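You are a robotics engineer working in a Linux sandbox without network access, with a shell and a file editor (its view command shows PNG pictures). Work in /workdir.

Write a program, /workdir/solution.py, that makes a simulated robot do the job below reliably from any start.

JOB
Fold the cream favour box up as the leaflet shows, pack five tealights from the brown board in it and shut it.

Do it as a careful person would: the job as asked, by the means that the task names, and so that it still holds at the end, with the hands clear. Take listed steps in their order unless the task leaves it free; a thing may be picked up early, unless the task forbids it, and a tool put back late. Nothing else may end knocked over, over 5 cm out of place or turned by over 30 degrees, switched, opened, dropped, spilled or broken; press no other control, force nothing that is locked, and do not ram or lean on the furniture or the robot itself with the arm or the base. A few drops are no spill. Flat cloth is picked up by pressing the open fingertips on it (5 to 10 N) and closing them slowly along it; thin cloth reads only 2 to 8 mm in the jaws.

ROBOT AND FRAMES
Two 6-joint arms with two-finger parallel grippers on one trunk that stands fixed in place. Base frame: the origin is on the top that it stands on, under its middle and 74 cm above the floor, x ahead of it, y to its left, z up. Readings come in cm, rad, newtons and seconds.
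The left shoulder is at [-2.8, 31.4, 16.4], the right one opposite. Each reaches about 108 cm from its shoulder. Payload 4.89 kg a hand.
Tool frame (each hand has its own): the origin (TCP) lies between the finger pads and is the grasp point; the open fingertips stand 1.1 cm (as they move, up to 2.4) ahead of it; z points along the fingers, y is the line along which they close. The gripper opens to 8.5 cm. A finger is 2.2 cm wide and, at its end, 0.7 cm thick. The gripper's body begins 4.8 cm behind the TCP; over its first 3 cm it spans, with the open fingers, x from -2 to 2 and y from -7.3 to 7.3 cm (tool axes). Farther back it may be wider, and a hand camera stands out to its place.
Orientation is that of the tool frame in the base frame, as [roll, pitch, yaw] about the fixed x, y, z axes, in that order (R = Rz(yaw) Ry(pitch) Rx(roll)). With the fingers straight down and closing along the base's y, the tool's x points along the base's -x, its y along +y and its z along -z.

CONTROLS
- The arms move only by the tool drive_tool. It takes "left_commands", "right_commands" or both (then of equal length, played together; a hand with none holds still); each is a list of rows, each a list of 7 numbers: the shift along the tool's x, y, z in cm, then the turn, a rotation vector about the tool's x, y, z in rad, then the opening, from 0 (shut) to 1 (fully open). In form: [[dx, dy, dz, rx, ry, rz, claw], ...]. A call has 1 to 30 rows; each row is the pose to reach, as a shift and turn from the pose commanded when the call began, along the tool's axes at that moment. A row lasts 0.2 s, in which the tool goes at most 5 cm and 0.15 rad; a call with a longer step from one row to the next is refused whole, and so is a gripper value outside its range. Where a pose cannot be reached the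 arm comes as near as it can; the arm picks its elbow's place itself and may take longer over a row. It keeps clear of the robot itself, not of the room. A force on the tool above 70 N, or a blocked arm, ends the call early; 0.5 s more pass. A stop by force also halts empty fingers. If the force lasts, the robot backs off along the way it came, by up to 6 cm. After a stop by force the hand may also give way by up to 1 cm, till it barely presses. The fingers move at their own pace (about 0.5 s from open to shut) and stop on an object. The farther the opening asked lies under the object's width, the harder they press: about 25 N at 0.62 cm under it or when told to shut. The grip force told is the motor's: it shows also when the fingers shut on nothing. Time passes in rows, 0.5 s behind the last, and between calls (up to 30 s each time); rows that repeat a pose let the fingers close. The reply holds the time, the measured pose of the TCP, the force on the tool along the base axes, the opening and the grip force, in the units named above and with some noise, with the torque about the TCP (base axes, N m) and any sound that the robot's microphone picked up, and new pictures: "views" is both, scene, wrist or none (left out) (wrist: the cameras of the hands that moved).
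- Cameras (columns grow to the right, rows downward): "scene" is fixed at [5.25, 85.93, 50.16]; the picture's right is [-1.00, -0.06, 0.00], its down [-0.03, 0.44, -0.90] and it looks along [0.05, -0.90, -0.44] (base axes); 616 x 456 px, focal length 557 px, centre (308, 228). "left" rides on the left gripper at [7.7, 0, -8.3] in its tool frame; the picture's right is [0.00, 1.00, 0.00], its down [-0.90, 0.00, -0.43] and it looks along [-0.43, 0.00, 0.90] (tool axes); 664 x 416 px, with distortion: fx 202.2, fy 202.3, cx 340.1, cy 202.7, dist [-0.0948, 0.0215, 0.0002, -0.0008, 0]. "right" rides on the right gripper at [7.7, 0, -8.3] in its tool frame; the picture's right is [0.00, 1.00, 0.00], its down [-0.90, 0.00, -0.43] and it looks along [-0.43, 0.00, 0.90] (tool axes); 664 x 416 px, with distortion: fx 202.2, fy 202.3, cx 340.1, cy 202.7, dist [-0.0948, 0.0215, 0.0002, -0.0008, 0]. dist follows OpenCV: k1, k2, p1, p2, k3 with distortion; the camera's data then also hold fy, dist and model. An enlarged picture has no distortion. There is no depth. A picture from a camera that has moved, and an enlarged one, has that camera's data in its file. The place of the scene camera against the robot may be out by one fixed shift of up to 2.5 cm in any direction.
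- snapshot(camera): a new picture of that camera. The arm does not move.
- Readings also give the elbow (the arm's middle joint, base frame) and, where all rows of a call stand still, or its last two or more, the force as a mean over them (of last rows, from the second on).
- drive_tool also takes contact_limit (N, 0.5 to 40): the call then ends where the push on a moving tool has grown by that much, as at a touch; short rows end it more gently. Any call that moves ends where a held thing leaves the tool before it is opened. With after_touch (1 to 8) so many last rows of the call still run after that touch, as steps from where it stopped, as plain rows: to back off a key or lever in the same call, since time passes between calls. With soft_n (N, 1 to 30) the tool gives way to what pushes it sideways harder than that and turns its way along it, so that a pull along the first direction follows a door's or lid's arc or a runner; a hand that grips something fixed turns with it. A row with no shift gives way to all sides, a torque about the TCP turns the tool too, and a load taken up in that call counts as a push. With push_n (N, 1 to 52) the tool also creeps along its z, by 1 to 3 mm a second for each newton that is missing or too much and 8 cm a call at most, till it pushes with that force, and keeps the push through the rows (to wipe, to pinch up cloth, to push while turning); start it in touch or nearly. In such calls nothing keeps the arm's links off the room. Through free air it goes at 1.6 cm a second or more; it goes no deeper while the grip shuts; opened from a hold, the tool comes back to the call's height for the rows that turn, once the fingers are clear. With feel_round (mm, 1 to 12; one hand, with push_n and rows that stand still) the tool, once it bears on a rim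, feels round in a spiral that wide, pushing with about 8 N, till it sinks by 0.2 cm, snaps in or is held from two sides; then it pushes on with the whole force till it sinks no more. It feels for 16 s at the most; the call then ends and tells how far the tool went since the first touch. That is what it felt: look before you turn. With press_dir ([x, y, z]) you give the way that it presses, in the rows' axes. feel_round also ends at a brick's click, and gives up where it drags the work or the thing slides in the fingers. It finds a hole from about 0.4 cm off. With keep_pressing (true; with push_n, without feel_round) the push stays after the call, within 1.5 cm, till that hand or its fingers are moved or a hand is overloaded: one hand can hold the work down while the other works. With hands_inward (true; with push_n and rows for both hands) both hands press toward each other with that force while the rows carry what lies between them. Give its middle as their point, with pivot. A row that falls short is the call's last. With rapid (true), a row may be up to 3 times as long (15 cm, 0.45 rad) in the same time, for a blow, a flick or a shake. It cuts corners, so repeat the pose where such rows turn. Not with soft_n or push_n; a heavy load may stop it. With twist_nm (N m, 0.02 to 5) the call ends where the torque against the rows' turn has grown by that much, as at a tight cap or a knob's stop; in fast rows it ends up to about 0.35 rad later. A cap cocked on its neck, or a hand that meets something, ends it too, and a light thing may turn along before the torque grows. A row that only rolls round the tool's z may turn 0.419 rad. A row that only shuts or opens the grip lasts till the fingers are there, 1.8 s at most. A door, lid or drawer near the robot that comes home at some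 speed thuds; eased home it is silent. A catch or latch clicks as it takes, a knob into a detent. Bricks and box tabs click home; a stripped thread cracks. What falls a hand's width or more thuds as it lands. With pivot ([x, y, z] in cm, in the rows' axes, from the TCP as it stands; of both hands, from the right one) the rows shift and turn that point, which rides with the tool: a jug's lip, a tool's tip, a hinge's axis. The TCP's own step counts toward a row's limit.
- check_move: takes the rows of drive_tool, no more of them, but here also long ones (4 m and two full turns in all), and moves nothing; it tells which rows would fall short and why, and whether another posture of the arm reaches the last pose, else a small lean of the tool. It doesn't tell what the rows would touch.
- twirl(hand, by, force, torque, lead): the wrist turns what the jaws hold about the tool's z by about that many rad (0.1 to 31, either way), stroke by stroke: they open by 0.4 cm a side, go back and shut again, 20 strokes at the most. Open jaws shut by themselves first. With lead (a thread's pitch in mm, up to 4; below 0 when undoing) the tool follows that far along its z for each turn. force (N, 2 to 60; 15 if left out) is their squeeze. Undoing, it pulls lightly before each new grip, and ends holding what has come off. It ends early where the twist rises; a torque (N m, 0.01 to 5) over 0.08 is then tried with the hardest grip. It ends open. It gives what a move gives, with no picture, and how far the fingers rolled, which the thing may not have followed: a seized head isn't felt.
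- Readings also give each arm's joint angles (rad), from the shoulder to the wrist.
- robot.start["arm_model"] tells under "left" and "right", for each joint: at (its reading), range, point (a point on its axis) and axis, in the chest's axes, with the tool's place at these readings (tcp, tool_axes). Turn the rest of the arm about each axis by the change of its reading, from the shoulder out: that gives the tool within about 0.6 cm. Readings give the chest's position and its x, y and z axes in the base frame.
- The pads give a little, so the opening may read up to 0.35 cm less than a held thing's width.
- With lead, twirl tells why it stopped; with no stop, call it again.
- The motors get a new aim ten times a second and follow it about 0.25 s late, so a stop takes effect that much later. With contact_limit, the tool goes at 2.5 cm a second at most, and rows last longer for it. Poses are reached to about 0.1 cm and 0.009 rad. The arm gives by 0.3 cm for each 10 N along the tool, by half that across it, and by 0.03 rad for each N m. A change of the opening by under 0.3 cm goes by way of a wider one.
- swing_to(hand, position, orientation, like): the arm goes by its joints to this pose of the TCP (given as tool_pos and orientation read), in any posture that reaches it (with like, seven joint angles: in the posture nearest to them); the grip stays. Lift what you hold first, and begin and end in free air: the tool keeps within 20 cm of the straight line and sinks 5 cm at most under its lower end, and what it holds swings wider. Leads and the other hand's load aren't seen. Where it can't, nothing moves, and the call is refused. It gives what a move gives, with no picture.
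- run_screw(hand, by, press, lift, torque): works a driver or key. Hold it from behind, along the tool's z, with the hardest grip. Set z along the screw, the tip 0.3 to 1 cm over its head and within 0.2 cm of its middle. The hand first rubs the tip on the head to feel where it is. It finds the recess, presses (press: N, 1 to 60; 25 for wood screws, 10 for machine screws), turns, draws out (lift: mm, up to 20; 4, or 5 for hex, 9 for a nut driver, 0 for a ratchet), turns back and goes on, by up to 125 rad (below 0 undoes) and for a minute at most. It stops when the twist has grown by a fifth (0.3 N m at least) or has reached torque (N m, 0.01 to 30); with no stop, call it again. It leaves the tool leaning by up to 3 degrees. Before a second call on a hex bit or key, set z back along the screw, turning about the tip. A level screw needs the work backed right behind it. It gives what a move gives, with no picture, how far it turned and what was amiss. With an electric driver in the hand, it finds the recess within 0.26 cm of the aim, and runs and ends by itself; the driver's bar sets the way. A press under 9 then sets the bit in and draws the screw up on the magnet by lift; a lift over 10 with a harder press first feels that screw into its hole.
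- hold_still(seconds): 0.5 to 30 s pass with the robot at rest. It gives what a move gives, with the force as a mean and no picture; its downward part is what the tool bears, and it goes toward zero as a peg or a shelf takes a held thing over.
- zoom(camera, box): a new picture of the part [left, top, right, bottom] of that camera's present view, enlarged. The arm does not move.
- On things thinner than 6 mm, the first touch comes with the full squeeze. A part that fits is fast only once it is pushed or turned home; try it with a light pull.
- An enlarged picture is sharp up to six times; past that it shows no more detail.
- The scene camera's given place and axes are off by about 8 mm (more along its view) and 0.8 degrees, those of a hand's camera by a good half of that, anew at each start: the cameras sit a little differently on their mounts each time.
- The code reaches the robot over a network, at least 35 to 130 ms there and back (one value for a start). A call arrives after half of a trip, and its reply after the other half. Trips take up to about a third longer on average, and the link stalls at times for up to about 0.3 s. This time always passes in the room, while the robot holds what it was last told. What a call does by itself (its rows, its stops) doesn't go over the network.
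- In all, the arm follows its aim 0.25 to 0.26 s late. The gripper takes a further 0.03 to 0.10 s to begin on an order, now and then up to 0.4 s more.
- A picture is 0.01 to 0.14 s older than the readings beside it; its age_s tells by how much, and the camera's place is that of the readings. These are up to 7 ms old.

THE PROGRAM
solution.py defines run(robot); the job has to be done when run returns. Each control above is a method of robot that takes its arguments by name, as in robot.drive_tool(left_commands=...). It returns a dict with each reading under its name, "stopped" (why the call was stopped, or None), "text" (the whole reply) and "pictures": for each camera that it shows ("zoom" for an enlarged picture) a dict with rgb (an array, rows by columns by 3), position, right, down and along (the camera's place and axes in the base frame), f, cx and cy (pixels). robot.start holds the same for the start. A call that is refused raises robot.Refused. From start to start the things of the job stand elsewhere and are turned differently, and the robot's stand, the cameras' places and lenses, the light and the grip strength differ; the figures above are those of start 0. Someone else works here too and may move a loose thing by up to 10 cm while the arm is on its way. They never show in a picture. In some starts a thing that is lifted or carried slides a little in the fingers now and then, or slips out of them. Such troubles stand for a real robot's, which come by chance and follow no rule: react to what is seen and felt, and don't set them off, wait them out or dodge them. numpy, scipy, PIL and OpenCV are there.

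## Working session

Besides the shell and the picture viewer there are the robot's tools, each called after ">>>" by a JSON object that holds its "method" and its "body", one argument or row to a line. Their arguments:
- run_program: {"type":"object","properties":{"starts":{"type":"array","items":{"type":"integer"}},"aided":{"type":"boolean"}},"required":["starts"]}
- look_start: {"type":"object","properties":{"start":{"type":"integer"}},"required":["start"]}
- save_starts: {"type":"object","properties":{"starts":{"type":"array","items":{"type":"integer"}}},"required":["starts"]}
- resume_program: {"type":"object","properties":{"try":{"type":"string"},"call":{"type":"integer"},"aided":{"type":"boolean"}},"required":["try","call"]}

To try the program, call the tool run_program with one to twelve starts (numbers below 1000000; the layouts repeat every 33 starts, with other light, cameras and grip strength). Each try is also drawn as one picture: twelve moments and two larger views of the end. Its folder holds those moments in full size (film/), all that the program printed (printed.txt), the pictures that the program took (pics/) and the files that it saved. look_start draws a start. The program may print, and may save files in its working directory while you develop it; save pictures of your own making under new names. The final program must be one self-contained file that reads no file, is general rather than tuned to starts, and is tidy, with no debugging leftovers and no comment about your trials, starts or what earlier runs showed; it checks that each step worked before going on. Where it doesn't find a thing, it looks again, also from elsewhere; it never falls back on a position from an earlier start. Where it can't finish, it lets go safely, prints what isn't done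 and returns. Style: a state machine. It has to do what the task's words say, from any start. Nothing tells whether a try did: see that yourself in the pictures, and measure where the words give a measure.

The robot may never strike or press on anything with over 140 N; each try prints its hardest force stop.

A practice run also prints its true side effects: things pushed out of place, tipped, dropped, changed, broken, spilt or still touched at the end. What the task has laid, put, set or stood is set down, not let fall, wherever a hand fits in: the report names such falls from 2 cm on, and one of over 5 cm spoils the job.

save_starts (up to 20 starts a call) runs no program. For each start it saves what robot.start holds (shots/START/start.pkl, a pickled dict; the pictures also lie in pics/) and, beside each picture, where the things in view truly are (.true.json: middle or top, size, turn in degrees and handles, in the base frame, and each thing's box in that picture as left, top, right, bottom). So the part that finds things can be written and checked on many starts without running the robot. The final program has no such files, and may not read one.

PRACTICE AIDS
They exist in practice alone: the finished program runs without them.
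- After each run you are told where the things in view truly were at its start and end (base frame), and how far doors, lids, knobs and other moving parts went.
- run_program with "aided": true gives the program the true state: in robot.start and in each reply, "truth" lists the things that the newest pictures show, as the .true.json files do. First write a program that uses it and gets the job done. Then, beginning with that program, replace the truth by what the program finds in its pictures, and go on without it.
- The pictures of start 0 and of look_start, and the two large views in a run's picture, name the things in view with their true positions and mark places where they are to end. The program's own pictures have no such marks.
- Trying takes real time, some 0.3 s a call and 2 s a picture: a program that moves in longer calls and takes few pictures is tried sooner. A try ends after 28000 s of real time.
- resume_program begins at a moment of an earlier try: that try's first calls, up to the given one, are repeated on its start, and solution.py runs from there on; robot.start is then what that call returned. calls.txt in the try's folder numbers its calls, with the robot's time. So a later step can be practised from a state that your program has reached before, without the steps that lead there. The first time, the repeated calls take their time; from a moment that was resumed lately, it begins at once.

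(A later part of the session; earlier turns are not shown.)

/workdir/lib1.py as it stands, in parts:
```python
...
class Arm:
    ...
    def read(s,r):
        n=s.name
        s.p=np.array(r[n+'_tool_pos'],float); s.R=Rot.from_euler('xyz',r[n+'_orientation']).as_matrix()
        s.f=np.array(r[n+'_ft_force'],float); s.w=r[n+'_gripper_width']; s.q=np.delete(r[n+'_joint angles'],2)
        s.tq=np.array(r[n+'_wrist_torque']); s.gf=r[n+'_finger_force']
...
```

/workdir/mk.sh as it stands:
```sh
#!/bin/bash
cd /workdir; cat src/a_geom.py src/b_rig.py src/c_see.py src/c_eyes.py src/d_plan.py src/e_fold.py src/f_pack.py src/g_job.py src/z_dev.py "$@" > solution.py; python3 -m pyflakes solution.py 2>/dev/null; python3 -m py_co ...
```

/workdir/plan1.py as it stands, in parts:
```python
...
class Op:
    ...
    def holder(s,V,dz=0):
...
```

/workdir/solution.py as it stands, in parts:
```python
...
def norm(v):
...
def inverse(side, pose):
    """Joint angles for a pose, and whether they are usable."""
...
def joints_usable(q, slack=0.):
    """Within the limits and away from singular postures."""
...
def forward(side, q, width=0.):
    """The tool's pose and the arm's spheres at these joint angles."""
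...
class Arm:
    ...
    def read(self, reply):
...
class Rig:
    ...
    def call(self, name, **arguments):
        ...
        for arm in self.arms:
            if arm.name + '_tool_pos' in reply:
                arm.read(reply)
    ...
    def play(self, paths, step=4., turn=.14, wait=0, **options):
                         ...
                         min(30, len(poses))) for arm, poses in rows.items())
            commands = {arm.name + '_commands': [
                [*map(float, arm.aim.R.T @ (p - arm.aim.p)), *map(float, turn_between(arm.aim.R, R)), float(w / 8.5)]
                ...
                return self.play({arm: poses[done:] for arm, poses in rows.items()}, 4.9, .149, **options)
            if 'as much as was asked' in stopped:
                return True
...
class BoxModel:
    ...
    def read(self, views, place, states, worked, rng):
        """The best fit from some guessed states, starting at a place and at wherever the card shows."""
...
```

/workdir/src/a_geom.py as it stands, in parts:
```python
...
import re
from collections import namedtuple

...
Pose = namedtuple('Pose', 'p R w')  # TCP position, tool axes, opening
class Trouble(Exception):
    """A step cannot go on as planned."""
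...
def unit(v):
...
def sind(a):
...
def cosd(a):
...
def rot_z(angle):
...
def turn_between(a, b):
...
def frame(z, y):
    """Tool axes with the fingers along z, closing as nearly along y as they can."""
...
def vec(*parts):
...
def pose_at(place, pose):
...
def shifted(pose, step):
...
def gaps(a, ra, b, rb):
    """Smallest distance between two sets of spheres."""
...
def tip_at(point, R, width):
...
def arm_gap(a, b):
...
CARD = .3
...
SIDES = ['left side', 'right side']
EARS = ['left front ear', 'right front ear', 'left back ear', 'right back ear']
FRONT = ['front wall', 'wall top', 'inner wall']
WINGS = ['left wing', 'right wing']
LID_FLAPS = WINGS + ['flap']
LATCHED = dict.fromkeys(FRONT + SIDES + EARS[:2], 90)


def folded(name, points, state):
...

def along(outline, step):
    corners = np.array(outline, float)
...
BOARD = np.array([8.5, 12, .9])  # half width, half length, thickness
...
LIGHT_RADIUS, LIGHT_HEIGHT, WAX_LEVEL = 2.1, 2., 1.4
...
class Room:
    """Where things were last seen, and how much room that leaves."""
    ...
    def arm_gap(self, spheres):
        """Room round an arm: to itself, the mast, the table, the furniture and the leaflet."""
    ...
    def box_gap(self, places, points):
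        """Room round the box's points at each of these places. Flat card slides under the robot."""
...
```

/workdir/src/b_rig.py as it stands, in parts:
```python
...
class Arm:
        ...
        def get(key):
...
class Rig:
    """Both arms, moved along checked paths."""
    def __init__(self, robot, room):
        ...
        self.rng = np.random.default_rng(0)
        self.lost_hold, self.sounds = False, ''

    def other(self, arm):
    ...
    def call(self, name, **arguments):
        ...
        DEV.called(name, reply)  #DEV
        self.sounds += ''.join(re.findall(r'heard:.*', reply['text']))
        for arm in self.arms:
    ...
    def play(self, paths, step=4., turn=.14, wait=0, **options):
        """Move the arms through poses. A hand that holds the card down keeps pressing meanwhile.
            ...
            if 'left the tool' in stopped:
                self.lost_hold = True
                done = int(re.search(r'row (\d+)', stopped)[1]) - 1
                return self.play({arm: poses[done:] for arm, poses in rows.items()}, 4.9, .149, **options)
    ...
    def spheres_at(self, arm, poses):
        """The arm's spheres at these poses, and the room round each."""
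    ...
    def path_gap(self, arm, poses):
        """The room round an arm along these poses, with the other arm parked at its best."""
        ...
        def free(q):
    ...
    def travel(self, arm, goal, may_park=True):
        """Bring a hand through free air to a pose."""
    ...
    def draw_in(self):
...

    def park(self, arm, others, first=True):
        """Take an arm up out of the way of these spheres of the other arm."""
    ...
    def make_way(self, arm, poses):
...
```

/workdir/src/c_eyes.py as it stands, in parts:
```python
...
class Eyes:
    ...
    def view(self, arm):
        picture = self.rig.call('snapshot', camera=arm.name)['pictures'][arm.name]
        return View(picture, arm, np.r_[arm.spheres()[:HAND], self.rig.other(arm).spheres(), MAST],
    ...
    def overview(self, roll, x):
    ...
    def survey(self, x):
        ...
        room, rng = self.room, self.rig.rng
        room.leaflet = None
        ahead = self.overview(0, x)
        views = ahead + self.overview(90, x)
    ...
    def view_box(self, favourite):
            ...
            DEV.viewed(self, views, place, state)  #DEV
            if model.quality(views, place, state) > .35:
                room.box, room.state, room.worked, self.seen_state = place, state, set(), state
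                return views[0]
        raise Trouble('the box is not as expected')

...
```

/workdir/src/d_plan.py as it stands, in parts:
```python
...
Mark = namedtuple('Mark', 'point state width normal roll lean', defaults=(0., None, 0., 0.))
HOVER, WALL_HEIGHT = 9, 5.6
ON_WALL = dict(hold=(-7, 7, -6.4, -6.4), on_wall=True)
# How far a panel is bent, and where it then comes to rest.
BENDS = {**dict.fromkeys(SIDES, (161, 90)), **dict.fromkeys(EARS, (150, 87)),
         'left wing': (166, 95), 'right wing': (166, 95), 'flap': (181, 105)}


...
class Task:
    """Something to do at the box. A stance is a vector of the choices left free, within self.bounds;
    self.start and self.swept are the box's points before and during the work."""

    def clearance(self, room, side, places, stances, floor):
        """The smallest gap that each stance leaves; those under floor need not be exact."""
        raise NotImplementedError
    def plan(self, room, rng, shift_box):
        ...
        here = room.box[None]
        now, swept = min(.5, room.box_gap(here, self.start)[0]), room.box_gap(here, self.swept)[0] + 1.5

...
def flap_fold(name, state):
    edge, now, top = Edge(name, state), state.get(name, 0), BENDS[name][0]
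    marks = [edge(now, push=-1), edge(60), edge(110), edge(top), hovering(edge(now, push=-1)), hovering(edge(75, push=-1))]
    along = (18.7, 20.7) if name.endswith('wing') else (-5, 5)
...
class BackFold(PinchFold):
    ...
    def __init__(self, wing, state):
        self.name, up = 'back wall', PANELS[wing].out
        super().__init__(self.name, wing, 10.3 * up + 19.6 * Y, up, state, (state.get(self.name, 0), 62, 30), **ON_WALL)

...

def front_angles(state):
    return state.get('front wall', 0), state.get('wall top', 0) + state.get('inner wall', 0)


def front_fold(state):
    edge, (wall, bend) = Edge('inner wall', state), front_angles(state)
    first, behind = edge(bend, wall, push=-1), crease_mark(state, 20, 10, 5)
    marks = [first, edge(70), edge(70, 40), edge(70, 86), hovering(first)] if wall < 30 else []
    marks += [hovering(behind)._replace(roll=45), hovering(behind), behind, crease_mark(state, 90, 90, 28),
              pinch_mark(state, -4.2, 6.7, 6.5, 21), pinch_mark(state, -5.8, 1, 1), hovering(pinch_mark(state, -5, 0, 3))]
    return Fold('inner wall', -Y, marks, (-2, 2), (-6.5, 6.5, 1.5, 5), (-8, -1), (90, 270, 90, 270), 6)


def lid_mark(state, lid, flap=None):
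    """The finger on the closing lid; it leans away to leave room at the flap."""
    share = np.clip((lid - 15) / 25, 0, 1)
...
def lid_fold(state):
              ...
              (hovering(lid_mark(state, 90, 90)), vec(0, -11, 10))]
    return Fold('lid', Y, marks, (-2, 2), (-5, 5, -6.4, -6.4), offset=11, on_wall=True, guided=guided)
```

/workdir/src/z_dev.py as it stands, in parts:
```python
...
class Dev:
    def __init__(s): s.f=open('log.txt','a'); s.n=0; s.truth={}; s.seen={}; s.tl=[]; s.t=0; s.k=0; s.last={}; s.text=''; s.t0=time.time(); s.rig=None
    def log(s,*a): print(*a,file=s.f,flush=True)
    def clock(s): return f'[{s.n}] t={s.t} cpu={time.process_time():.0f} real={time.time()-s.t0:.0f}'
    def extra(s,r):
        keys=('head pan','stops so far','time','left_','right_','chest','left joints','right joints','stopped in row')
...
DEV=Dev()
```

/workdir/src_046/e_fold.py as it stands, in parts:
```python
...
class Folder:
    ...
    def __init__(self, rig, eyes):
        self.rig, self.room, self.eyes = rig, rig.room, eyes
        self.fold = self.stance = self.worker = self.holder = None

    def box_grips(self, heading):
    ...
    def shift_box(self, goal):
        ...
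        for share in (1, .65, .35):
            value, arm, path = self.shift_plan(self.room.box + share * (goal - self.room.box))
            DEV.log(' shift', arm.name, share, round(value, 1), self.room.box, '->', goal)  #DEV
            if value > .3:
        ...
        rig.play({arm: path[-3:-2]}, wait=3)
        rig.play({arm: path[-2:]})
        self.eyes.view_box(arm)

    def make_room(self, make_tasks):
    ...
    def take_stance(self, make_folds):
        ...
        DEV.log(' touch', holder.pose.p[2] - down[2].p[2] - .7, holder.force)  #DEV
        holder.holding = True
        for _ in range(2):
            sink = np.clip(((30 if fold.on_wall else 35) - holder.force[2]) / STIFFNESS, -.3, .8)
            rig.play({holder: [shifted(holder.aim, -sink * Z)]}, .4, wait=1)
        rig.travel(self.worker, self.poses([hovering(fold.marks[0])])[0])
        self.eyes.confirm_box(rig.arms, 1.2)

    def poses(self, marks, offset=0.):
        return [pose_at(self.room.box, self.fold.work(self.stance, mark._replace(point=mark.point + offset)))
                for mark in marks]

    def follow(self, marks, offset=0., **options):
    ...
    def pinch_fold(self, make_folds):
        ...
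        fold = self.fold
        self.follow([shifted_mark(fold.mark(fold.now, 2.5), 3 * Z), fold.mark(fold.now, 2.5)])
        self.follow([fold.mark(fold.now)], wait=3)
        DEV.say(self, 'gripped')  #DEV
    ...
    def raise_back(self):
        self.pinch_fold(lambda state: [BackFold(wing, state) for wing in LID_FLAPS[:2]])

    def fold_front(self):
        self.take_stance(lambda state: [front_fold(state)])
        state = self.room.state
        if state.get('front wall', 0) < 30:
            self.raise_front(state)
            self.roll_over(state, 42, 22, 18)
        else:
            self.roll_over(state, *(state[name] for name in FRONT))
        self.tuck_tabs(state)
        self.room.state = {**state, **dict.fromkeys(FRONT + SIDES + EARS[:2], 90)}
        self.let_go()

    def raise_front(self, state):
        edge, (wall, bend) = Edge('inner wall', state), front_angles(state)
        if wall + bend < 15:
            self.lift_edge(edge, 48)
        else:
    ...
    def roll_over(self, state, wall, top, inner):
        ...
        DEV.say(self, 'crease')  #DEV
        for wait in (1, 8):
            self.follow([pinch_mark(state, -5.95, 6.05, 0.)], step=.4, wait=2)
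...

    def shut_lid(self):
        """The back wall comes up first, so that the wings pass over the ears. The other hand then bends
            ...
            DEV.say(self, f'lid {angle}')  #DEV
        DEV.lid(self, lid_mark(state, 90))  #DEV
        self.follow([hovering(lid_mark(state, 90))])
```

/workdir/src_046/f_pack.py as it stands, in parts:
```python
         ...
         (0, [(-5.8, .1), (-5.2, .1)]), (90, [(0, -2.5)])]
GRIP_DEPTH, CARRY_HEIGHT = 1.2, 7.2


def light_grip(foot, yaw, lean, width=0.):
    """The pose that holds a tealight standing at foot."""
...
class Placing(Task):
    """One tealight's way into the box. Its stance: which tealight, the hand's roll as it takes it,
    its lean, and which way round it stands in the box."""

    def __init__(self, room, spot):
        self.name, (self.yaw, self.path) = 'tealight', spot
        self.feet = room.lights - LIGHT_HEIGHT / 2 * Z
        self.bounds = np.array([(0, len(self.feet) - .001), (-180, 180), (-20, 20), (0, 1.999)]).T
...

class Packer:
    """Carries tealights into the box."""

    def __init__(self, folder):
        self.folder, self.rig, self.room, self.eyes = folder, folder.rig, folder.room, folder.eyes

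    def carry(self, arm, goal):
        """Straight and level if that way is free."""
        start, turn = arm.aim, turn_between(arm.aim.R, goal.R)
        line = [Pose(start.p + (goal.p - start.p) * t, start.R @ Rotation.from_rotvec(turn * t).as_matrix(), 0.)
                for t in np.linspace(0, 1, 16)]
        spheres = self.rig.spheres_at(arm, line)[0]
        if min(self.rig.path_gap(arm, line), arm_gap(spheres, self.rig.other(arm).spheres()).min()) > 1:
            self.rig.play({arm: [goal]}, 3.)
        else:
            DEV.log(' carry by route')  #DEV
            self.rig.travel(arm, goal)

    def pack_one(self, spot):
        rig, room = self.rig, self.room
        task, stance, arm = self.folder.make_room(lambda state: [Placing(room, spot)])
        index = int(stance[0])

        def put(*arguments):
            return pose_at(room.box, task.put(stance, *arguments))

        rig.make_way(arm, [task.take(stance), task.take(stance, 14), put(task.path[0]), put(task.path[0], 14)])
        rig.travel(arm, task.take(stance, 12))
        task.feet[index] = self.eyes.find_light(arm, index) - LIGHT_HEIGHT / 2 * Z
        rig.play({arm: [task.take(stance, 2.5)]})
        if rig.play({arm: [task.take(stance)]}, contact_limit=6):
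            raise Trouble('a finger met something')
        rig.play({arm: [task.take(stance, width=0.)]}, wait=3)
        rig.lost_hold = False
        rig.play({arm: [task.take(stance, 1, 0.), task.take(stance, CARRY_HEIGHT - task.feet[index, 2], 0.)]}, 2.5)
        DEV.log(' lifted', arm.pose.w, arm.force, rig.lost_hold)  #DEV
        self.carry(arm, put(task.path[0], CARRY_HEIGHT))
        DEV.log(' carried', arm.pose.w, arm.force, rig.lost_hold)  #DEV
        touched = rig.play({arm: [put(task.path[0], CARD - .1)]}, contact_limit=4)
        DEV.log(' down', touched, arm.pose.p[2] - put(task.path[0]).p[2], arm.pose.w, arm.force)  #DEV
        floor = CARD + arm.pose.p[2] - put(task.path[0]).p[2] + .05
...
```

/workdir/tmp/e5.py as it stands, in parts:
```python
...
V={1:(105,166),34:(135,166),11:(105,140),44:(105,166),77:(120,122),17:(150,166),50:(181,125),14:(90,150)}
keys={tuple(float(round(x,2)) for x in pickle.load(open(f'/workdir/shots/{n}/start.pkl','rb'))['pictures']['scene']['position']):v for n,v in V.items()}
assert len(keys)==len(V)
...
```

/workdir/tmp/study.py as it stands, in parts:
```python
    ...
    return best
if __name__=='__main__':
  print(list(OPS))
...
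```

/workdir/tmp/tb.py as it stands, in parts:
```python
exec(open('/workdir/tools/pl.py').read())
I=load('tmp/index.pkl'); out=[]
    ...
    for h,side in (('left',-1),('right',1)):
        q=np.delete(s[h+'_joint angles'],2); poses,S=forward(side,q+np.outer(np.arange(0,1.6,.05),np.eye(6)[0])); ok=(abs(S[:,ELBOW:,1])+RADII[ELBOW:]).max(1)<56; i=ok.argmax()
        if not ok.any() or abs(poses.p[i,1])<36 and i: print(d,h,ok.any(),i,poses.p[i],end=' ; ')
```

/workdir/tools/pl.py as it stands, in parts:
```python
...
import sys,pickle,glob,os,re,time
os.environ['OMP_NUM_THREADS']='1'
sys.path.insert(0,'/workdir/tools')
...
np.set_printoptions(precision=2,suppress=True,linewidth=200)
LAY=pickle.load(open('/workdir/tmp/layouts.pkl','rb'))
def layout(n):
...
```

```bash
cd /workdir && cp -r src src_048 && python3 - <<'E'
import sys; sys.path.insert(0,'tools')
from ed import *
P='src/d_plan.py'
sub(P,"ON_WALL = dict(hold=(-7, 7, -6.4, -6.4), on_wall=True)\n","")
sub(P,"HOVER, WALL_HEIGHT = 9, 5.6","HOVER, WALL_HEIGHT, WALL_MIDDLE = 9, 5.6, -6.7")
sub(P,"""BENDS = {**dict.fromkeys(SIDES, (161, 90)), **dict.fromkeys(EARS, (150, 87)),
         'left wing': (166, 95), 'right wing': (166, 95), 'flap': (181, 105)}""",
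"""BENDS = {**dict.fromkeys(SIDES, (161, 90)), **dict.fromkeys(EARS, (150, 87)),
         **dict.fromkeys(WINGS, (166, 92)), 'flap': (133, 76)}
LID_FLAT = {'back wall': 0, 'lid': 0}""")
sub(P,"(state.get(self.name, 0), 62, 30), **ON_WALL)","(state.get(self.name, 0), 62, 28),\n                         hold=(-7, 7, WALL_MIDDLE, WALL_MIDDLE), on_wall=True)")
sub(P,"(-5, 5, -6.4, -6.4)","(-5, 5, WALL_MIDDLE, WALL_MIDDLE)")
sub(P,"""    edge, now, top = Edge(name, state), state.get(name, 0), BENDS[name][0]
""","""    edge, now, top = Edge(name, {**state, **LID_FLAT} if name in LID_FLAPS else state), state.get(name, 0), BENDS[name][0]
""")
sub(P,"pinch_mark(state, -4.2, 6.7, 6.5, 21), pinch","pinch_mark(state, -5.8, 6.2, 2.8, 30), pinch_mark(state, -2.6, 4.4, 4.2),\n              pinch")
sub(P,"""    self.start and self.swept are the box's points before and during the work.\"\"\"
""","""    self.start and self.swept are the box's points before and during the work.\"\"\"

    leeway = 1.5  # added to the gap round the swept points
""")
sub(P,"room.box_gap(here, self.swept)[0] + 1.5","room.box_gap(here, self.swept)[0] + self.leeway")

F='src/e_fold.py'
sub(F,"""            value, arm, path = self.shift_plan(self.room.box + share * (goal - self.room.box))
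""","""            place = self.room.box + share * (goal - self.room.box)
            value, arm, path = self.shift_plan(place)
""")
sub(F,"""        rig.play({arm: path[-2:]})
        self.eyes.view_box(arm)""","""        rig.play({arm: path[-2:]})
        self.room.box = place
        self.eyes.view_box(arm)""")
sub(F,"""        holder.holding = True
""","""        holder.holding = True
        if fold.name in LID_FLAPS:
            room.state, room.worked = {**room.state, **LID_FLAT}, room.worked | set(LID_FLAT)
""")
sub(F,"""        self.eyes.confirm_box(rig.arms, 1.2)
""","""        self.eyes.confirm_box(rig.arms, 1.2)
        if holder.force[2] < 14:
            raise Trouble('the hand that holds the box down has slipped')
        room.worked |= {name for mark in fold.marks for name in mark.state if mark.state[name] != room.state.get(name, 0)}
        self.tries[fold.name] += 1
""")
sub(F,"""        self.fold = self.stance = self.worker = self.holder = None
""","""        self.fold = self.stance = self.holder = None
        self.worker, self.tries, self.clicked = rig.arms[0], Counter(), False
""")
sub('src/a_geom.py',"from collections import namedtuple","from collections import Counter, namedtuple")
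sub(F,"""        self.follow([shifted_mark(fold.mark(fold.now, 2.5), 3 * Z), fold.mark(fold.now, 2.5)])
""","""        self.follow([shifted_mark(fold.mark(fold.now, 2.5), 3 * Z)])
        if self.rig.play({self.worker: self.poses([fold.mark(fold.now, 2.5)])}, contact_limit=8):
            raise Trouble('a finger met the card')
""")
sub(F,"for wing in LID_FLAPS[:2]]","for wing in WINGS]")
cut(F,"    def fold_front(self):","    def raise_front(",'''    def fold_front(self):
        self.take_stance(lambda state: [front_fold(state)])
        state = self.room.state
        wall, bend = front_angles(state)
        if wall > 75 and bend > 150:
            self.straddle(state)
        elif wall < 30:
            self.raise_front(state)
            self.roll_over(state, 42, 22, 18)
        else:
            self.roll_over(state, *(state.get(name, 0) for name in FRONT))
        self.tuck_tabs(state)
        self.room.state = {**state, **LATCHED}
        self.let_go()

''')
cut(F,"        for wait in (1, 8):","    def shut_lid(",'''        for y, wait in ((-5.95, 1), (-5.6, 8)):
            self.follow([pinch_mark(state, y, 6.05, 0.)], step=.4, wait=2)
            DEV.say(self, 'relax')  #DEV
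            self.follow([pinch_mark(state, -5.9, 4.5, 0.)], step=.4, wait=wait)
            DEV.say(self, 'flat')  #DEV
        self.follow([pinch_mark(state, -5.8, *mark) for mark in (
            (5.1, 0.), (5.7, 0.), (6.2, 0.), (6.2, .9), (6.2, 1.9), (6.2, 2.8), (6.2, 2.8), (6.2, 2.8, 15), (6.2, 2.8, 30))])
        DEV.say(self, 'trap')  #DEV
        self.follow([pinch_mark(state, *mark) for mark in (
            (-5.1, 6.2, 2.8, 30), (-4.45, 6.2, 2.8, 30), (-3.9, 5.9, 3.2, 25), (-3.4, 5.6, 3.6, 20),
            (-2.76, 5.1, 4.1, 10), (-2.6, 4.4, 4.22, 0))])
        DEV.say(self, 'catch')  #DEV

    def straddle(self, state):
        """Set the fingers on either side of the doubled front wall."""
        self.follow([hovering(pinch_mark(state, -4.2, 7.5, 4.))], wait=2)
        self.follow([pinch_mark(state, -4.2, z, 3.4) for z in (4, 2)])

    def tuck_tabs(self, state):
        """Pinch the two walls together low down, where the fingers have most leverage, then press the tabs home."""
        def pinch(*points):
            self.follow([pinch_mark(state, y, z, y + 6.86) for y, z in points], wait=1)

        self.rig.sounds = ''
        for attempt in range(3):
            if attempt:
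                self.straddle(state)
            for _ in range(3):
                pinch((-4.2, 1.35))
                DEV.say(self, 'low')  #DEV
                pinch((-4.7, 1.3), (-5.3, 1.45), (-5.9, 1.6))
                self.follow([pinch_mark(state, -6.38, 1.7, 0.)], wait=3)
                DEV.say(self, 'shut')  #DEV
                if self.worker.pose.w < 1.15:
                    break
            else:
                raise Trouble('the inner wall does not come down')
            self.follow([pinch_mark(state, -6.05, z, .65) for z in (1.6, 1.3, 1 - .2 * attempt)], wait=2)
            DEV.say(self, 'down')  #DEV
            self.follow([pinch_mark(state, -5, 1.2, 2.7)], wait=2)
            DEV.say(self, 'loose')  #DEV
            self.follow([pinch_mark(state, -5, 7.5, 2.7)])
            if self.rig.sounds.count('click') < 2:
                self.follow([pinch_mark(state, -6.2, 7.5, 0.)], wait=2)
                self.follow([pinch_mark(state, -6.2, z, 0.) for z in (6.2, 5.7, 5.3, 5, 4.6 - .2 * attempt)], wait=2)
                DEV.say(self, 'home')  #DEV
                self.follow([pinch_mark(state, -6.2, z, 0.) for z in (6, 7.5)])
            self.clicked = 'click' in self.rig.sounds
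            if self.clicked:
                break
        self.follow([hovering(pinch_mark(state, -5, 7.5, 0.))])

''')
sub(F,"""            (-2.76, 5.1, 4.1, 10), (-2.6, 4.4, 4.22, 0))])
        DEV.say(self, 'catch')  #DEV
""","""            (-2.76, 5.1, 4.1, 10), (-2.6, 4.4, 4.22, 0))])
        DEV.say(self, 'catch')  #DEV
        self.follow([pinch_mark(state, y, z, y + 6.86) for y, z in ((-2.85, 3.4), (-3.25, 2.5), (-3.7, 1.8))])
""")
cut(F,"        DEV.lid(self","",'''        rig.call('hold_still', seconds=3)
        self.room.state = {**state, **SHUT}
        self.follow([hovering(lid_mark(state, 90))])

    def press_lid(self):
        """Push a lid down again that stands ajar with its flap inside."""
        rig, room = self.rig, self.room
        paths = [[pose_at(room.box, tip_at(vec(0, -3, z), rot_z(yaw) @ frame(-Z, Y), 0.)) for z in (14, WALL_HEIGHT - .4)]
                 for yaw in range(0, 360, 45)]
        self.tries['pressing'] += 1
        _, arm, path = max(((rig.path_gap(arm, path), arm, path) for arm in rig.arms for path in paths), key=lambda option: option[0])
        rig.make_way(arm, path)
        rig.travel(arm, path[0])
        self.eyes.confirm_box([arm], 1.5)
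        rig.play({arm: path[1:]}, contact_limit=12)
        rig.call('hold_still', seconds=8)
        rig.play({arm: path[:1]})
        room.state, room.worked, self.worker = {**room.state, **SHUT}, set(LID_FLAT), arm


''')
sub('src/a_geom.py',"LATCHED = dict.fromkeys(FRONT + SIDES + EARS[:2], 90)\n","LATCHED = dict.fromkeys(FRONT + SIDES + EARS[:2], 90)\nSHUT = dict.fromkeys(LID_FLAPS + EARS + ['back wall', 'lid'], 89)\n")

K='src/f_pack.py'
sub(K,"""    its lean, and which way round it stands in the box.\"\"\"
""","""    its lean, and which way round it stands in the box.\"\"\"

    leeway = 9
""")
sub(K,"""def light_grip(""",'''def free_spot(packed):
    """The next spot that the packed tealights leave free, or else the roomiest place that the hand can reach."""
    def gap(spot):
        yaw, path = spot
        fingers = path[0] + np.outer([1, -1], [-sind(yaw), cosd(yaw)]) * (LIGHT_RADIUS + .4)
        return min(gaps(np.array(path[:1]), LIGHT_RADIUS, others, LIGHT_RADIUS) + .3,
                   gaps(np.array(path[-1:]), LIGHT_RADIUS, others, 1.3), gaps(fingers, .3, others, LIGHT_RADIUS))

    others = np.r_[packed, [[0, 50]]]
    spare = ([(90, [point[:2]]) for point in grid(np.arange(-2.8, 3, .4), np.arange(-2.5, 3.2, .4))]
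             + [(0, [(x, 0)]) for x in np.arange(-5.6, 6, .4)])
    spot = next((spot for spot in SPOTS if gap(spot) > 0), max(spare, key=gap))
    if gap(spot) < 0:
        raise Trouble('there is no room in the box')
    return spot


def light_grip(''')
cut(K,"class Packer:","",'''class Packer:
    """Carries tealights into the box."""

    def __init__(self, folder):
        self.folder, self.rig, self.room, self.eyes = folder, folder.rig, folder.room, folder.eyes
        self.arm = self.origin = None  # the hand that holds a tealight, and where it took it

    def carry(self, goal):
        """Straight and level if that way is free."""
        arm, rig = self.arm, self.rig
        start, turn = arm.aim, turn_between(arm.aim.R, goal.R)
        line = [Pose(start.p + (goal.p - start.p) * t, start.R @ Rotation.from_rotvec(turn * t).as_matrix(), 0.)
                for t in np.linspace(0, 1, 16)]
        spheres = rig.spheres_at(arm, line)[0]
        if min(rig.path_gap(arm, line), arm_gap(spheres, rig.other(arm).spheres()).min()) > 1:
            rig.play({arm: [goal]}, 3.)
        else:
            DEV.log(' carry by route')  #DEV
            rig.travel(arm, goal)
        self.check_hold()

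    def check_hold(self):
        DEV.log('  held', self.arm.pose.w, self.arm.force)  #DEV
        if self.arm.pose.w < 1.5:
            self.origin = None
            raise Trouble('the tealight is not in the fingers')

    def take(self, task, stance):
        rig, arm, index = self.rig, self.arm, int(stance[0])
        for height, tolerance in ((12, 1.5), (2.5, .7)):
            rig.play({arm: [task.take(stance, height)]})
            task.feet[index] = self.eyes.find_light(arm, task.feet[index] + LIGHT_MIDDLE, tolerance) - LIGHT_MIDDLE
        if rig.play({arm: [task.take(stance, 2.5), task.take(stance)]}, contact_limit=6):
            raise Trouble('a finger met something')
        rig.play({arm: [task.take(stance, width=0.)]}, wait=3)
        self.origin, self.room.lights = arm.aim, np.delete(self.room.lights, index, 0)
        rig.play({arm: [task.take(stance, 1, 0.), task.take(stance, CARRY_HEIGHT - task.feet[index, 2], 0.)]}, 2.5)
        self.check_hold()

    def lower(self, pose):
        """Bring the tealight down until it stands. Returns how much higher than the pose that is."""
        self.rig.play({self.arm: [shifted(pose, -.1 * Z)]}, contact_limit=4)
        self.check_hold()
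        return self.arm.pose.p[2] - pose.p[2]

    def release(self):
        arm, self.origin = self.arm, None
        opened = arm.aim._replace(w=arm.pose.w + .65)
        self.rig.play({arm: [opened]}, wait=3)
        self.rig.play({arm: [shifted(opened, rise * Z) for rise in (1.2, 3, 10)]})

    def pack_one(self, spot):
        def put(*arguments):
            return pose_at(room.box, task.put(stance, *arguments))

        rig, room = self.rig, self.room
        task, stance, arm = self.folder.make_room(lambda state: [Placing(room, spot)])
        self.arm = self.folder.worker = arm
        rig.make_way(arm, [task.take(stance), task.take(stance, 14), put(task.path[0]), put(task.path[0], 14)])
        rig.travel(arm, task.take(stance, 12))
        self.take(task, stance)
        self.carry(put(task.path[0], CARRY_HEIGHT))
        self.eyes.confirm_box([arm], 1.5)
        rig.play({arm: [put(task.path[0], CARRY_HEIGHT)]})
        early = self.lower(put(task.path[0]))
        DEV.log(' down', round(early, 2))  #DEV
        if early > GRIP_DEPTH:
            raise Trouble('something is under the tealight')
        floor = CARD + early + .05
        rig.play({arm: [put(point, floor + .12) for point in task.path] + [put(task.path[-1], floor)]}, 1., wait=1)
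        self.release()

    def put_back(self):
        """Return a tealight that is still in the fingers."""
        if self.origin:
            above = shifted(self.origin, CARRY_HEIGHT * Z)
            self.rig.play({self.arm: [shifted(self.arm.aim, (above.p[2] - self.arm.aim.p[2]) * Z)]})
            self.carry(above)
            self.lower(shifted(self.origin, -BOARD[2] * Z))
            self.release()


''')
sub(K,"room.lights - LIGHT_HEIGHT / 2 * Z","room.lights - LIGHT_MIDDLE")
sub(K,"GRIP_DEPTH, CARRY_HEIGHT = 1.2, 7.2","GRIP_DEPTH, CARRY_HEIGHT, LIGHT_MIDDLE = 1.2, 7.2, LIGHT_HEIGHT / 2 * Z")
sub('src/b_rig.py',"        self.lost_hold, self.sounds = False, ''\n","        self.time, self.sounds = 0, ''\n")
sub('src/b_rig.py',"                self.lost_hold = True\n","")
sub('src/b_rig.py',"        self.sounds += ''","        self.time = reply.get('time', self.time)\n        self.sounds += ''")
sub('src/c_eyes.py',"""            if model.quality(views, place, state) > .35:
""","""            if model.quality(views, place, state) > .35:
                if front_closed(state):
                    state.update(LATCHED)
""")
sub('src/a_geom.py',"def along(outline",'''def front_angles(state):
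    return state.get('front wall', 0), state.get('wall top', 0) + state.get('inner wall', 0)


def front_closed(state):
    wall, bend = front_angles(state)
    return wall > 78 and bend > 155


def lid_angle(state):
    """From the flat blank: 180 when shut."""
    return state.get('back wall', 0) + state.get('lid', 0)


def along(outline''')
cut(P,"def front_angles","def front_fold","")
sub(F,"""        wall, bend = front_angles(state)
        if wall > 75 and bend > 150:
            self.straddle(state)
        elif wall < 30:""","""        if front_closed(state):
            self.straddle(state)
        elif state.get('front wall', 0) < 30:""")
E
cat > src/g_job.py <<'E'
# ---------------------------------------------------------------- the job

TEALIGHTS = 5
# The least angle of a fold that is good, and of one that will do once it has been bent twice.
ENOUGH = {**dict.fromkeys(SIDES, (72, 55)), **dict.fromkeys(EARS, (72, 60)), **dict.fromkeys(WINGS, (82, 70)),
          'flap': (62, 50), 'back wall': (14, -90)}
MOST_TRIES, MOST_TROUBLES, MOST_TIME = 4, 14, 2600


class Job:
    """The state machine: each state is a method that returns the next one. Every piece of work ends in
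    inspect, which looks at the result and chooses what to do next; any trouble leads to recover."""

    def __init__(self, robot):
        self.room = Room()
        self.rig = Rig(robot, self.room)
        self.eyes = Eyes(self.rig)
        self.folder = Folder(self.rig, self.eyes)
        self.packer = Packer(self.folder)
        self.tries, self.packed = self.folder.tries, np.zeros((0, 2))
        self.calibrated = self.just_surveyed = False

    def run(self):
        state = self.start
        while state:
            DEV.log('==', state.__name__, DEV.clock())  #DEV
            try:
                state = state()
            except Trouble as trouble:
                print(f'{state.__name__}: {trouble}')
                DEV.log('TROUBLE', str(trouble)[:300])  #DEV
                self.tries['troubles'] += 1
                state = self.recover

    def start(self):
        self.rig.draw_in()
        return self.survey

    def survey(self):
        views = self.eyes.survey((22, 28, 17)[self.tries['surveys'] % 3])
        self.just_surveyed = True
        if not self.calibrated:
            self.eyes.calibrate(views)
            self.calibrated = True
        return self.inspect

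    def inspect(self):
        view = self.eyes.view_box(self.folder.worker)
        if not self.just_surveyed:
            self.eyes.confirm_room(view)
        self.just_surveyed = False
        if front_closed(self.room.state) and lid_angle(self.room.state) < 60:
            self.packed = self.eyes.packed_lights(view)
            DEV.log('  packed', self.packed.round(1).tolist())  #DEV
        return self.next_work() if self.rig.time < MOST_TIME else self.finish

    def unbent(self, names):
        return [name for name in names if self.room.state.get(name, 0) < ENOUGH[name][self.tries[name] >= 2]]

    def next_work(self):
        """The first step of the leaflet that is not done."""
        def work(step, names):
            return step if max(self.tries[name] for name in names) < MOST_TRIES else self.finish

        state = self.room.state
        if not front_closed(state):
            if self.unbent(SIDES) and not any(self.tries[name] for name in EARS):
                return work(self.fold_side, self.unbent(SIDES))
            if self.unbent(EARS) and state.get('front wall', 0) < 30:
                return work(self.turn_ear, self.unbent(EARS))
            return work(self.fold_front, ['inner wall'])
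        if not self.folder.clicked and self.tries['inner wall'] < 2:
            return self.fold_front
        if lid_angle(state) < 60 and not self.tries['lid']:
            if self.unbent(LID_FLAPS):
                return work(self.fold_lid_flap, self.unbent(LID_FLAPS))
            if len(self.packed) < TEALIGHTS:
                return self.pack if len(self.room.lights) else self.search
            if self.unbent(['back wall']):
                return self.raise_back
        if lid_angle(state) < 150:
            return work(self.shut_lid, ['lid'])
        return self.finish if self.is_shut() else work(self.press_lid, ['pressing'])

    def is_shut(self):
        return lid_angle(self.room.state) > 172

    def fold_side(self):
        self.folder.fold_flap(self.unbent(SIDES))
        return self.inspect

    def turn_ear(self):
        self.folder.turn_ear(self.unbent(EARS))
        return self.inspect

    def fold_front(self):
        self.folder.fold_front()
        return self.inspect

    def fold_lid_flap(self):
        self.folder.fold_flap(self.unbent(LID_FLAPS))
        return self.inspect

    def pack(self):
        self.packer.pack_one(free_spot(self.packed))
        return self.inspect

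    def search(self):
        raise Trouble('a tealight is missing')

    def raise_back(self):
        self.folder.raise_back()
        return self.inspect

    def shut_lid(self):
        self.folder.shut_lid()
        return self.settle

    def press_lid(self):
        self.folder.press_lid()
        return self.settle

    def settle(self):
        """Give the card time to spring back before it is judged."""
        self.rig.call('hold_still', seconds=20)
        return self.inspect

    def recover(self):
        """Let go of everything, the working hand first, and look at the table afresh."""
        for step in (self.packer.put_back, *(lambda arm=arm: self.rig.withdraw(arm)
                                             for arm in sorted(self.rig.arms, key=lambda arm: arm.holding))):
            try:
                step()
            except Trouble as trouble:
                print(f'recover: {trouble}')
                DEV.log('TROUBLE in recover', str(trouble)[:300])  #DEV
        self.packer.origin = None
        self.tries['surveys'] += 1
        return self.survey if self.tries['troubles'] < MOST_TROUBLES and self.rig.time < MOST_TIME else self.finish

    def finish(self):
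        state = self.room.state
        undone = ([] if front_closed(state) else ['the tray is not folded']) + [
            f'the {name} is not folded' for name in LID_FLAPS if not self.tries['lid'] and self.unbent([name])]
        undone += [f'only {len(self.packed)} tealights are packed'] * (len(self.packed) < TEALIGHTS)
        undone += ['the lid is not shut'] * (not self.is_shut())
        print('Not done: ' + '; '.join(undone) if undone else 'The box is folded, packed and shut.')
        DEV.log('END', undone, DEV.clock(), dict(self.tries))  #DEV


def run(robot):
    Job(robot).run()
E
python3 - <<'E'
import sys; sys.path.insert(0,'/workdir/tools')
from ed import *
sub('src/b_rig.py',"    def park(self, arm, others, first=True):",'''    def withdraw(self, arm):
        """Loosen the fingers of a hand that is low down, and lift it: straight up, or else away from the other."""
        pressing, arm.holding = arm.holding, False
        if arm.pose.p[2] > 18:
            return
        if not pressing and arm.pose.p[2] < 12:
            self.play({arm: [arm.aim._replace(w=min(arm.pose.w + 1.2, 8.5))]}, wait=3)
        away = unit((arm.pose.p - self.other(arm).pose.p) * [1, 1, 0])
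        ways = [[shifted(arm.aim, t * (19 - arm.aim.p[2]) * direction / direction[2]) for t in (.1, .3, .6, 1)]
                for direction in (Z, -arm.aim.R[:, 2], Z + .5 * away, Z + away)]

        def room_along(way):
            spheres, gap = self.spheres_at(arm, way)
            return min(gap.min(), arm_gap(spheres, self.other(arm).spheres()).min(), .8)
        self.play({arm: max(ways, key=room_along)}, 2.)

    def park(self, arm, others, first=True):''')
E
./mk.sh
```

```text
(no output)
```

```bash
cd /workdir && python3 - <<'E'
import sys; sys.path.insert(0,'/workdir/tools')
from ed import *
G='src/g_job.py'
sub('src/c_eyes.py',"        room.leaflet = None\n","")
sub(G,"""        views = self.eyes.survey((22, 28, 17)[self.tries['surveys'] % 3])
        self.just_surveyed = True
""","""        \"\"\"Each survey in a row looks from another place.\"\"\"
        self.surveys, self.just_surveyed = self.surveys + 1, True
        views = self.eyes.survey((27, 22, 17)[self.surveys % 3])
""")
sub(G,"        self.tries['surveys'] += 1\n","")
sub(G,"        self.calibrated = self.just_surveyed = False\n","        self.surveys, self.just_surveyed, self.calibrated = 0, False, False\n")
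sub(G,"""            self.eyes.confirm_room(view)
""","""            self.surveys = 0
            self.eyes.confirm_room(view)
""")
sub(G,"""            self.packed = self.eyes.packed_lights(view)
            DEV.log('  packed', self.packed.round(1).tolist())  #DEV
""","""            seen = self.eyes.packed_lights(view)
            hidden = [light for light in self.packed if (norm(seen - light) > 3).all()]
            self.packed = [*seen, *hidden][:max(len(seen), TEALIGHTS - len(self.room.lights))]
            DEV.log('  packed', seen.round(1).tolist(), len(hidden), len(self.room.lights))  #DEV
""")
sub(G,"self.folder.tries, np.zeros((0, 2))","self.folder.tries, []")
sub(G,"""        if lid_angle(state) < 60 and not self.tries['lid']:""","""        if lid_angle(state) < 60:""")
sub(G,"""            if len(self.packed) < TEALIGHTS:
                return self.pack if len(self.room.lights) else self.search
""","""            if len(self.packed) < TEALIGHTS and len(self.room.lights):
                return self.pack
            if len(self.packed) < TEALIGHTS and self.surveys < 3:
                return self.survey
""")
sub(G,"""        self.packer.pack_one(free_spot(self.packed))
""","""        spot = free_spot(self.packed)
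        self.packer.pack_one(spot)
        self.packed.append(spot[1][-1])
""")
cut(G,"    def search(self):","    def raise_back","")
sub(G,"""            except Trouble as trouble:
                print(f'{state.__name__}: {trouble}')
                DEV.log('TROUBLE', str(trouble)[:300])  #DEV
""","""            except Exception as trouble:
                print(f'{state.__name__}: {trouble}')
                DEV.trouble(trouble)  #DEV
""")
sub('src/f_pack.py',"others = np.r_[packed, [[0, 50]]]","others = np.array([*packed, (0, 50)])")
sub('src/z_dev.py',"    def extra(","    def trouble(s,e):\n        import traceback; s.log('TROUBLE',str(e)[:300] if isinstance(e,Trouble) else 'BUG '+traceback.format_exc())\n    def extra(")
E
cat > tools/dry.py <<'E'
"""Kinematic dry run of the whole sequence with perfect perception: dry.py starts..."""
import sys,os,pickle,time,json
os.environ['OMP_NUM_THREADS']='1'
sys.path.insert(0,'/workdir/tools'); os.chdir('/workdir')
LAY=pickle.load(open('tmp/layouts.pkl','rb'))
LOG='/workdir/tmp/dry%s.txt'%os.environ.get('TAG',os.getpid())
src=open(os.environ.get('SOL','solution.py')).read().replace("open('log.txt','a')","open(LOG,'w')").replace("print(f'","(f'").replace("print('Not","('Not"); exec(compile(src,'solution.py','exec'))
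class Fake:
    class Refused(Exception): pass
    def __init__(s,n):
        s.start=pickle.load(open(f'shots/{n}/start.pkl','rb')); s.r={k:v for k,v in s.start.items() if k not in('pictures','truth')}; s.r['text']='heard: click, click'; s.t=0; s.bad=0
        s.P={h:Arm(h,s.start).pose for h in('left','right')}
    def drive_tool(s,views=None,contact_limit=None,**k):
        stop=None; J=s.job; pack=sys._getframe(3).f_code.co_name in('take','lower','carry','pack_one','put_back') or J.packer.origin is not None
        for h,side in(('left',-1),('right',1)):
            rows=k.get(h+'_commands'); p0=s.P[h]
            if not rows: continue
            prev=p0; ps=[]
            for r in rows:
                P=Pose(p0.p+p0.R@r[:3],p0.R@Rotation.from_rotvec(r[3:6]).as_matrix(),r[6]*8.5)
                assert norm(P.p-prev.p)<=5.001 and norm(turn_between(P.R,prev.R))<=.1501 and 0<=r[6]<=1,(r,len(rows)); prev=P; ps.append(P)
            if contact_limit==4 and not pack: P=shifted(P,.65*Z); stop='as much as was asked'
            q,ok=inverse(side,Pose(*map(np.array,zip(*ps))))
            q0=inverse(side,p0)[0]; jump=abs(np.diff(np.r_[[q0],q],axis=0)).max(); other='left' if side==1 else 'right'
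            S=forward(side,q,np.array([x.w for x in ps]))[1]; g=arm_gap(S,forward(-side,inverse(-side,s.P[other])[0],0.)[1]).min(); rg=s.true.arm_gap(S).min()
            if s.t>8 and (not joints_usable(q,.1).all() or jump>.5 or g<.3 or rg<0): s.bad+=1; DEV.log('!!!',h,sys._getframe(3).f_code.co_name,sys._getframe(4).f_code.co_name,'ok',ok.all(),'jump',round(jump,2),'gap',round(g,1),'room',round(rg,1),'qmin',q.min(0),'qmax',q.max(0))
            s.P[h]=P; q=inverse(side,P)[0]
            s.r.update({h+'_tool_pos':P.p,h+'_orientation':Rotation.from_matrix(P.R).as_euler('xyz'),h+'_gripper_width':P.w if not pack or P.w>0 or h!=J.packer.arm.name else 4.1,h+'_joint angles':np.insert(q,2,0),h+'_ft_force':[0,0,35 if P.p[2]<9 else 0]})
            n=len(rows)
        s.t+=.6+.2*n; return {**s.r,'stopped':stop,'time':s.t}
    def hold_still(s,seconds): s.t+=seconds; return {**s.r,'stopped':None,'time':s.t}
class DryEyes(Eyes):
    def view(s,arm): return None
    def survey(s,x):
        s.overview(0,x); s.overview(90,x); T=s.rig.robot.true; r=s.room
        if r.box is None: r.table,r.box,r.board,r.leaflet,r.lights=T.table,T.box,T.board,T.leaflet,T.lights
    def calibrate(s,views):
        for arm in s.rig.arms:
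            yaws=np.arange(0,360,30)
            for _ in range(2):
                pose=s.look_pose([arm],yaws,(22,28,34))[1]
                if pose: s.go_look(arm,pose); yaws=np.degrees(np.arctan2(pose.R[1,0],pose.R[0,0]))+np.arange(-60,61,30)
                else: DEV.log('!!! no calibration view',arm.name); s.rig.robot.bad+=1
    def view_box(s,fav):
        for yaws in ((0,180,20,-20,160,200),(60,90,120,240,270,300)):
            arm,pose=s.look_pose([fav,s.rig.other(fav)],s.room.box[2]+np.array(yaws),(24,29,34))
            if pose:
                s.go_look(arm,pose); s.room.worked=set(); st=s.room.state
                for e in EARS:
                    if st.get(e,0)<0: st[e]=-28
                return
        raise Trouble('no view')
    def confirm_box(s,*a): pass
    def confirm_room(s,*a): pass
    def find_light(s,arm,e,t): return e
    def packed_lights(s,v): return np.zeros((0,2))
Eyes=DryEyes
DEV.say=lambda *a:0
follow=Folder.follow
def f2(self,*a,**k): follow(self,*a,**k); return self.fold.out*15+3*Z
Folder.follow=f2
sb=Folder.shift_box
def sb2(self,goal): self.moves+=1; sb(self,goal)
Folder.shift_box=sb2
insp=Job.inspect
def insp2(self): self.out+=str(self.folder.moves); self.folder.moves=0; return insp(self)
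insp2.__name__='inspect'; Job.inspect=insp2
def tr(e):
    J.out+='T'; J.why.append(str(e)[:40]); Dev.trouble(DEV,e)
DEV.trouble=tr; MOST_TROUBLES=3
def one(n):
    global J
    l=LAY[n%33]; fk=Fake(n); J=fk.job=Job(fk); J.out=''; J.why=[]; J.folder.moves=0; t=time.process_time(); T=fk.true=Room(); J.rig.rng=np.random.default_rng(int(os.environ.get('SEED',0)))
    DEV.log('#### start',n)
    T.box,T.board,T.leaflet=(np.array([*l[k][0][:2],l[k][1]],float) for k in('box','board','lf')); T.lights=np.array([[*p[:2],1.9] for p in l['tl']])
    T.table=np.array([-5.,0]) if T.leaflet[0]<0 else np.array([T.leaflet[0]-15,0])
    J.run()
    print(n,J.out[1:],'DONE' if J.is_shut() else 'FAILED',*J.why,'bad',fk.bad,'sim',round(fk.t),'cpu',round(time.process_time()-t),flush=True)
if __name__=='__main__':
    for n in map(int,sys.argv[1:]): one(n)
E
./mk.sh; grep -h "table\|^\[.*\] t=.* \[" runs/048_start*/log.txt | cut -c1-100 | head -8;  (TAG=a timeout 550 python3 tools/dry.py 0 1 2 > tmp/da.out 2>&1 &) ; TAG=b timeout 550 python3 -m cProfile -o tmp/prof.out tools/dry.py 3 ; sleep 20; cat tmp/da.out
```

```text
[9] t=15.4 cpu=14 real=53 (np.float64(-39.5), np.float64(28.5)) [[5.9, 26.4, 1.9], [13.7, 21.7, 1.9]
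[22] t=59.6 cpu=19 real=129 v9 left [  9.03 -20.92   5.98] e=[-0.07 -0.12 -0.02] q=0.77 
[25] t=68.7 cpu=21 real=144 v10 right [  8.98 -20.83   5.91] e=[-0.12 -0.03 -0.09] q=0.60 inner wall
[9] t=15.0 cpu=14 real=52 (np.float64(-43.5), np.float64(24.5)) [[0.1, 25.2, 1.9], [9.2, 23.7, 1.9],
[22] t=60.8 cpu=23 real=128 v9 left [  6.55 -23.81 -33.5 ] e=[ 0.15  0.19 -0.5 ] q=0.51 inner wall=7
[24] t=67.1 cpu=25 real=139 v10 left [  6.56 -23.82 -33.5 ] e=[ 0.16  0.18 -0.5 ] q=0.53 
[9] t=15.2 cpu=15 real=53 (np.float64(-9.5), np.float64(58.5)) [[8.7, -23.8, 1.9], [17.2, -27.2, 1.9
[21] t=56.5 cpu=19 real=114 v9 left [  3.83  21.36 143.14] e=[ 0.03 -0.04  0.14] q=0.48 
0 00010100010000000 DONE bad 0 sim 855 cpu 188
1 00000101010000000 DONE bad 0 sim 847 cpu 166
```

```bash
cd /workdir && sleep 200; cat tmp/da.out; sed -i 's/T.table=np.array(\[-5.,0\]) if T.leaflet\[0\]<0 else np.array(\[T.leaflet\[0\]-15,0\])/T.table=np.array([T.leaflet[0]-12.6*np.sign(T.leaflet[0]),0])/' tools/dry.py; tools/f.sh 130 < tmp/dryb.txt | grep -v inspect | tail -50; ls -la tmp/prof.out
```

```text
0 00010100010000000 DONE bad 0 sim 855 cpu 188
1 00000101010000000 DONE bad 0 sim 847 cpu 166
 note: heard: click, click
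 note: heard: click, click
 plan R F ear 2.3 -1 [0. 0. 7.63 0.39 -6.5 7.48 -0.08 0.56 -108.95]
 note: heard: click, click
 note: heard: click, click
 stop: as much as was asked | heard: click, click [0.94 0.49 1.94 2.42 1.06 -1.17]
 touch -0.049999999999990274 [0. 0. 35.]
 note: heard: click, click
 note: heard: click, click
 note: heard: click, click
 note: heard: click, click
 note: heard: click, click
 note: heard: click, click
 note: heard: click, click
 note: heard: click, click
 note: heard: click, click
 note: heard: click, click
 note: heard: click, click
 note: heard: click, click
 note: heard: click, click
 note: heard: click, click
== fold_F [159] t=396.40000000000003 cpu=174 real=176
 plan inner -5.0 -1 [-0.19 -8. 25. 3.74 5.11 4.39 -0. 0.01 -141.99]
 plan moved inner -0.7 [13.21 13.7 -133.16]
 plan inner -5.0 -1 [-0.19 -8. 25. 2.38 3.33 3.6 -0.01 -0. 127.89]
 plan moved inner -0.7 [12.53 13.08 -130.41]
 plan inner -5.0 -1 [-0.19 -8. 25. 4. -0.37 2.21 -0.24 0.06 -62.45]
 plan moved inner -0.7 [12.68 13.34 -131.22]
 plan inner -5.0 -1 [-0.19 -8. 25. 1.32 2.43 4.19 -0. -0. -111.48]
 plan moved inner -0.6 [21.64 20.84 -183.48]
 plan inner -5.0 -1 [-0.19 -8. 25. 2.53 -6.5 3.95 -0.01 -0. -79.92]
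 plan moved inner -0.7 [12.99 13.5 -132.26]
 plan inner -5.0 -1 [-0.19 -7.98 25. 1.81 -0.3 2.92 0. 0. -111.23]
 plan moved inner -0.7 [13.2 13.75 -133.27]
TROUBLE there is no room to work
== recover [159] t=396.40000000000003 cpu=403 real=411
== survey [159] t=396.40000000000003 cpu=403 real=411
 note: heard: click, click
 note: heard: click, click
 note: heard: click, click
 note: heard: click, click
 note: heard: click, click
== fold_F [164] t=414.0000000000001 cpu=404 real=411
 plan inner -5.1 -1 [-0.18 -8. 25. 1.83 0.68 3.13 -0.23 0.29 117.72]
 plan moved inner -1.5 [21.64 18.98 -183.48]
 plan inner -5.0 -1 [-0.19 -8. 25. 1.49 -4.58 3.57 -0.05 0. 180. ]
 plan moved inner -0.7 [12.81 13.35 -131.54]
 plan inner -5.0 -1 [-0.19 -8. 25. 1.4 -3.9 2.85 0.08 -0.02 -148.04]
 plan moved inner -0.7 [13.06 13.51 -132.5 ]
 plan inner -5.0 -1 [-0.19 -8. 25. 4. 0.63 2.51 0.1 0.05 -146.51]ls: cannot access 'tmp/prof.out': No such file or directory
```

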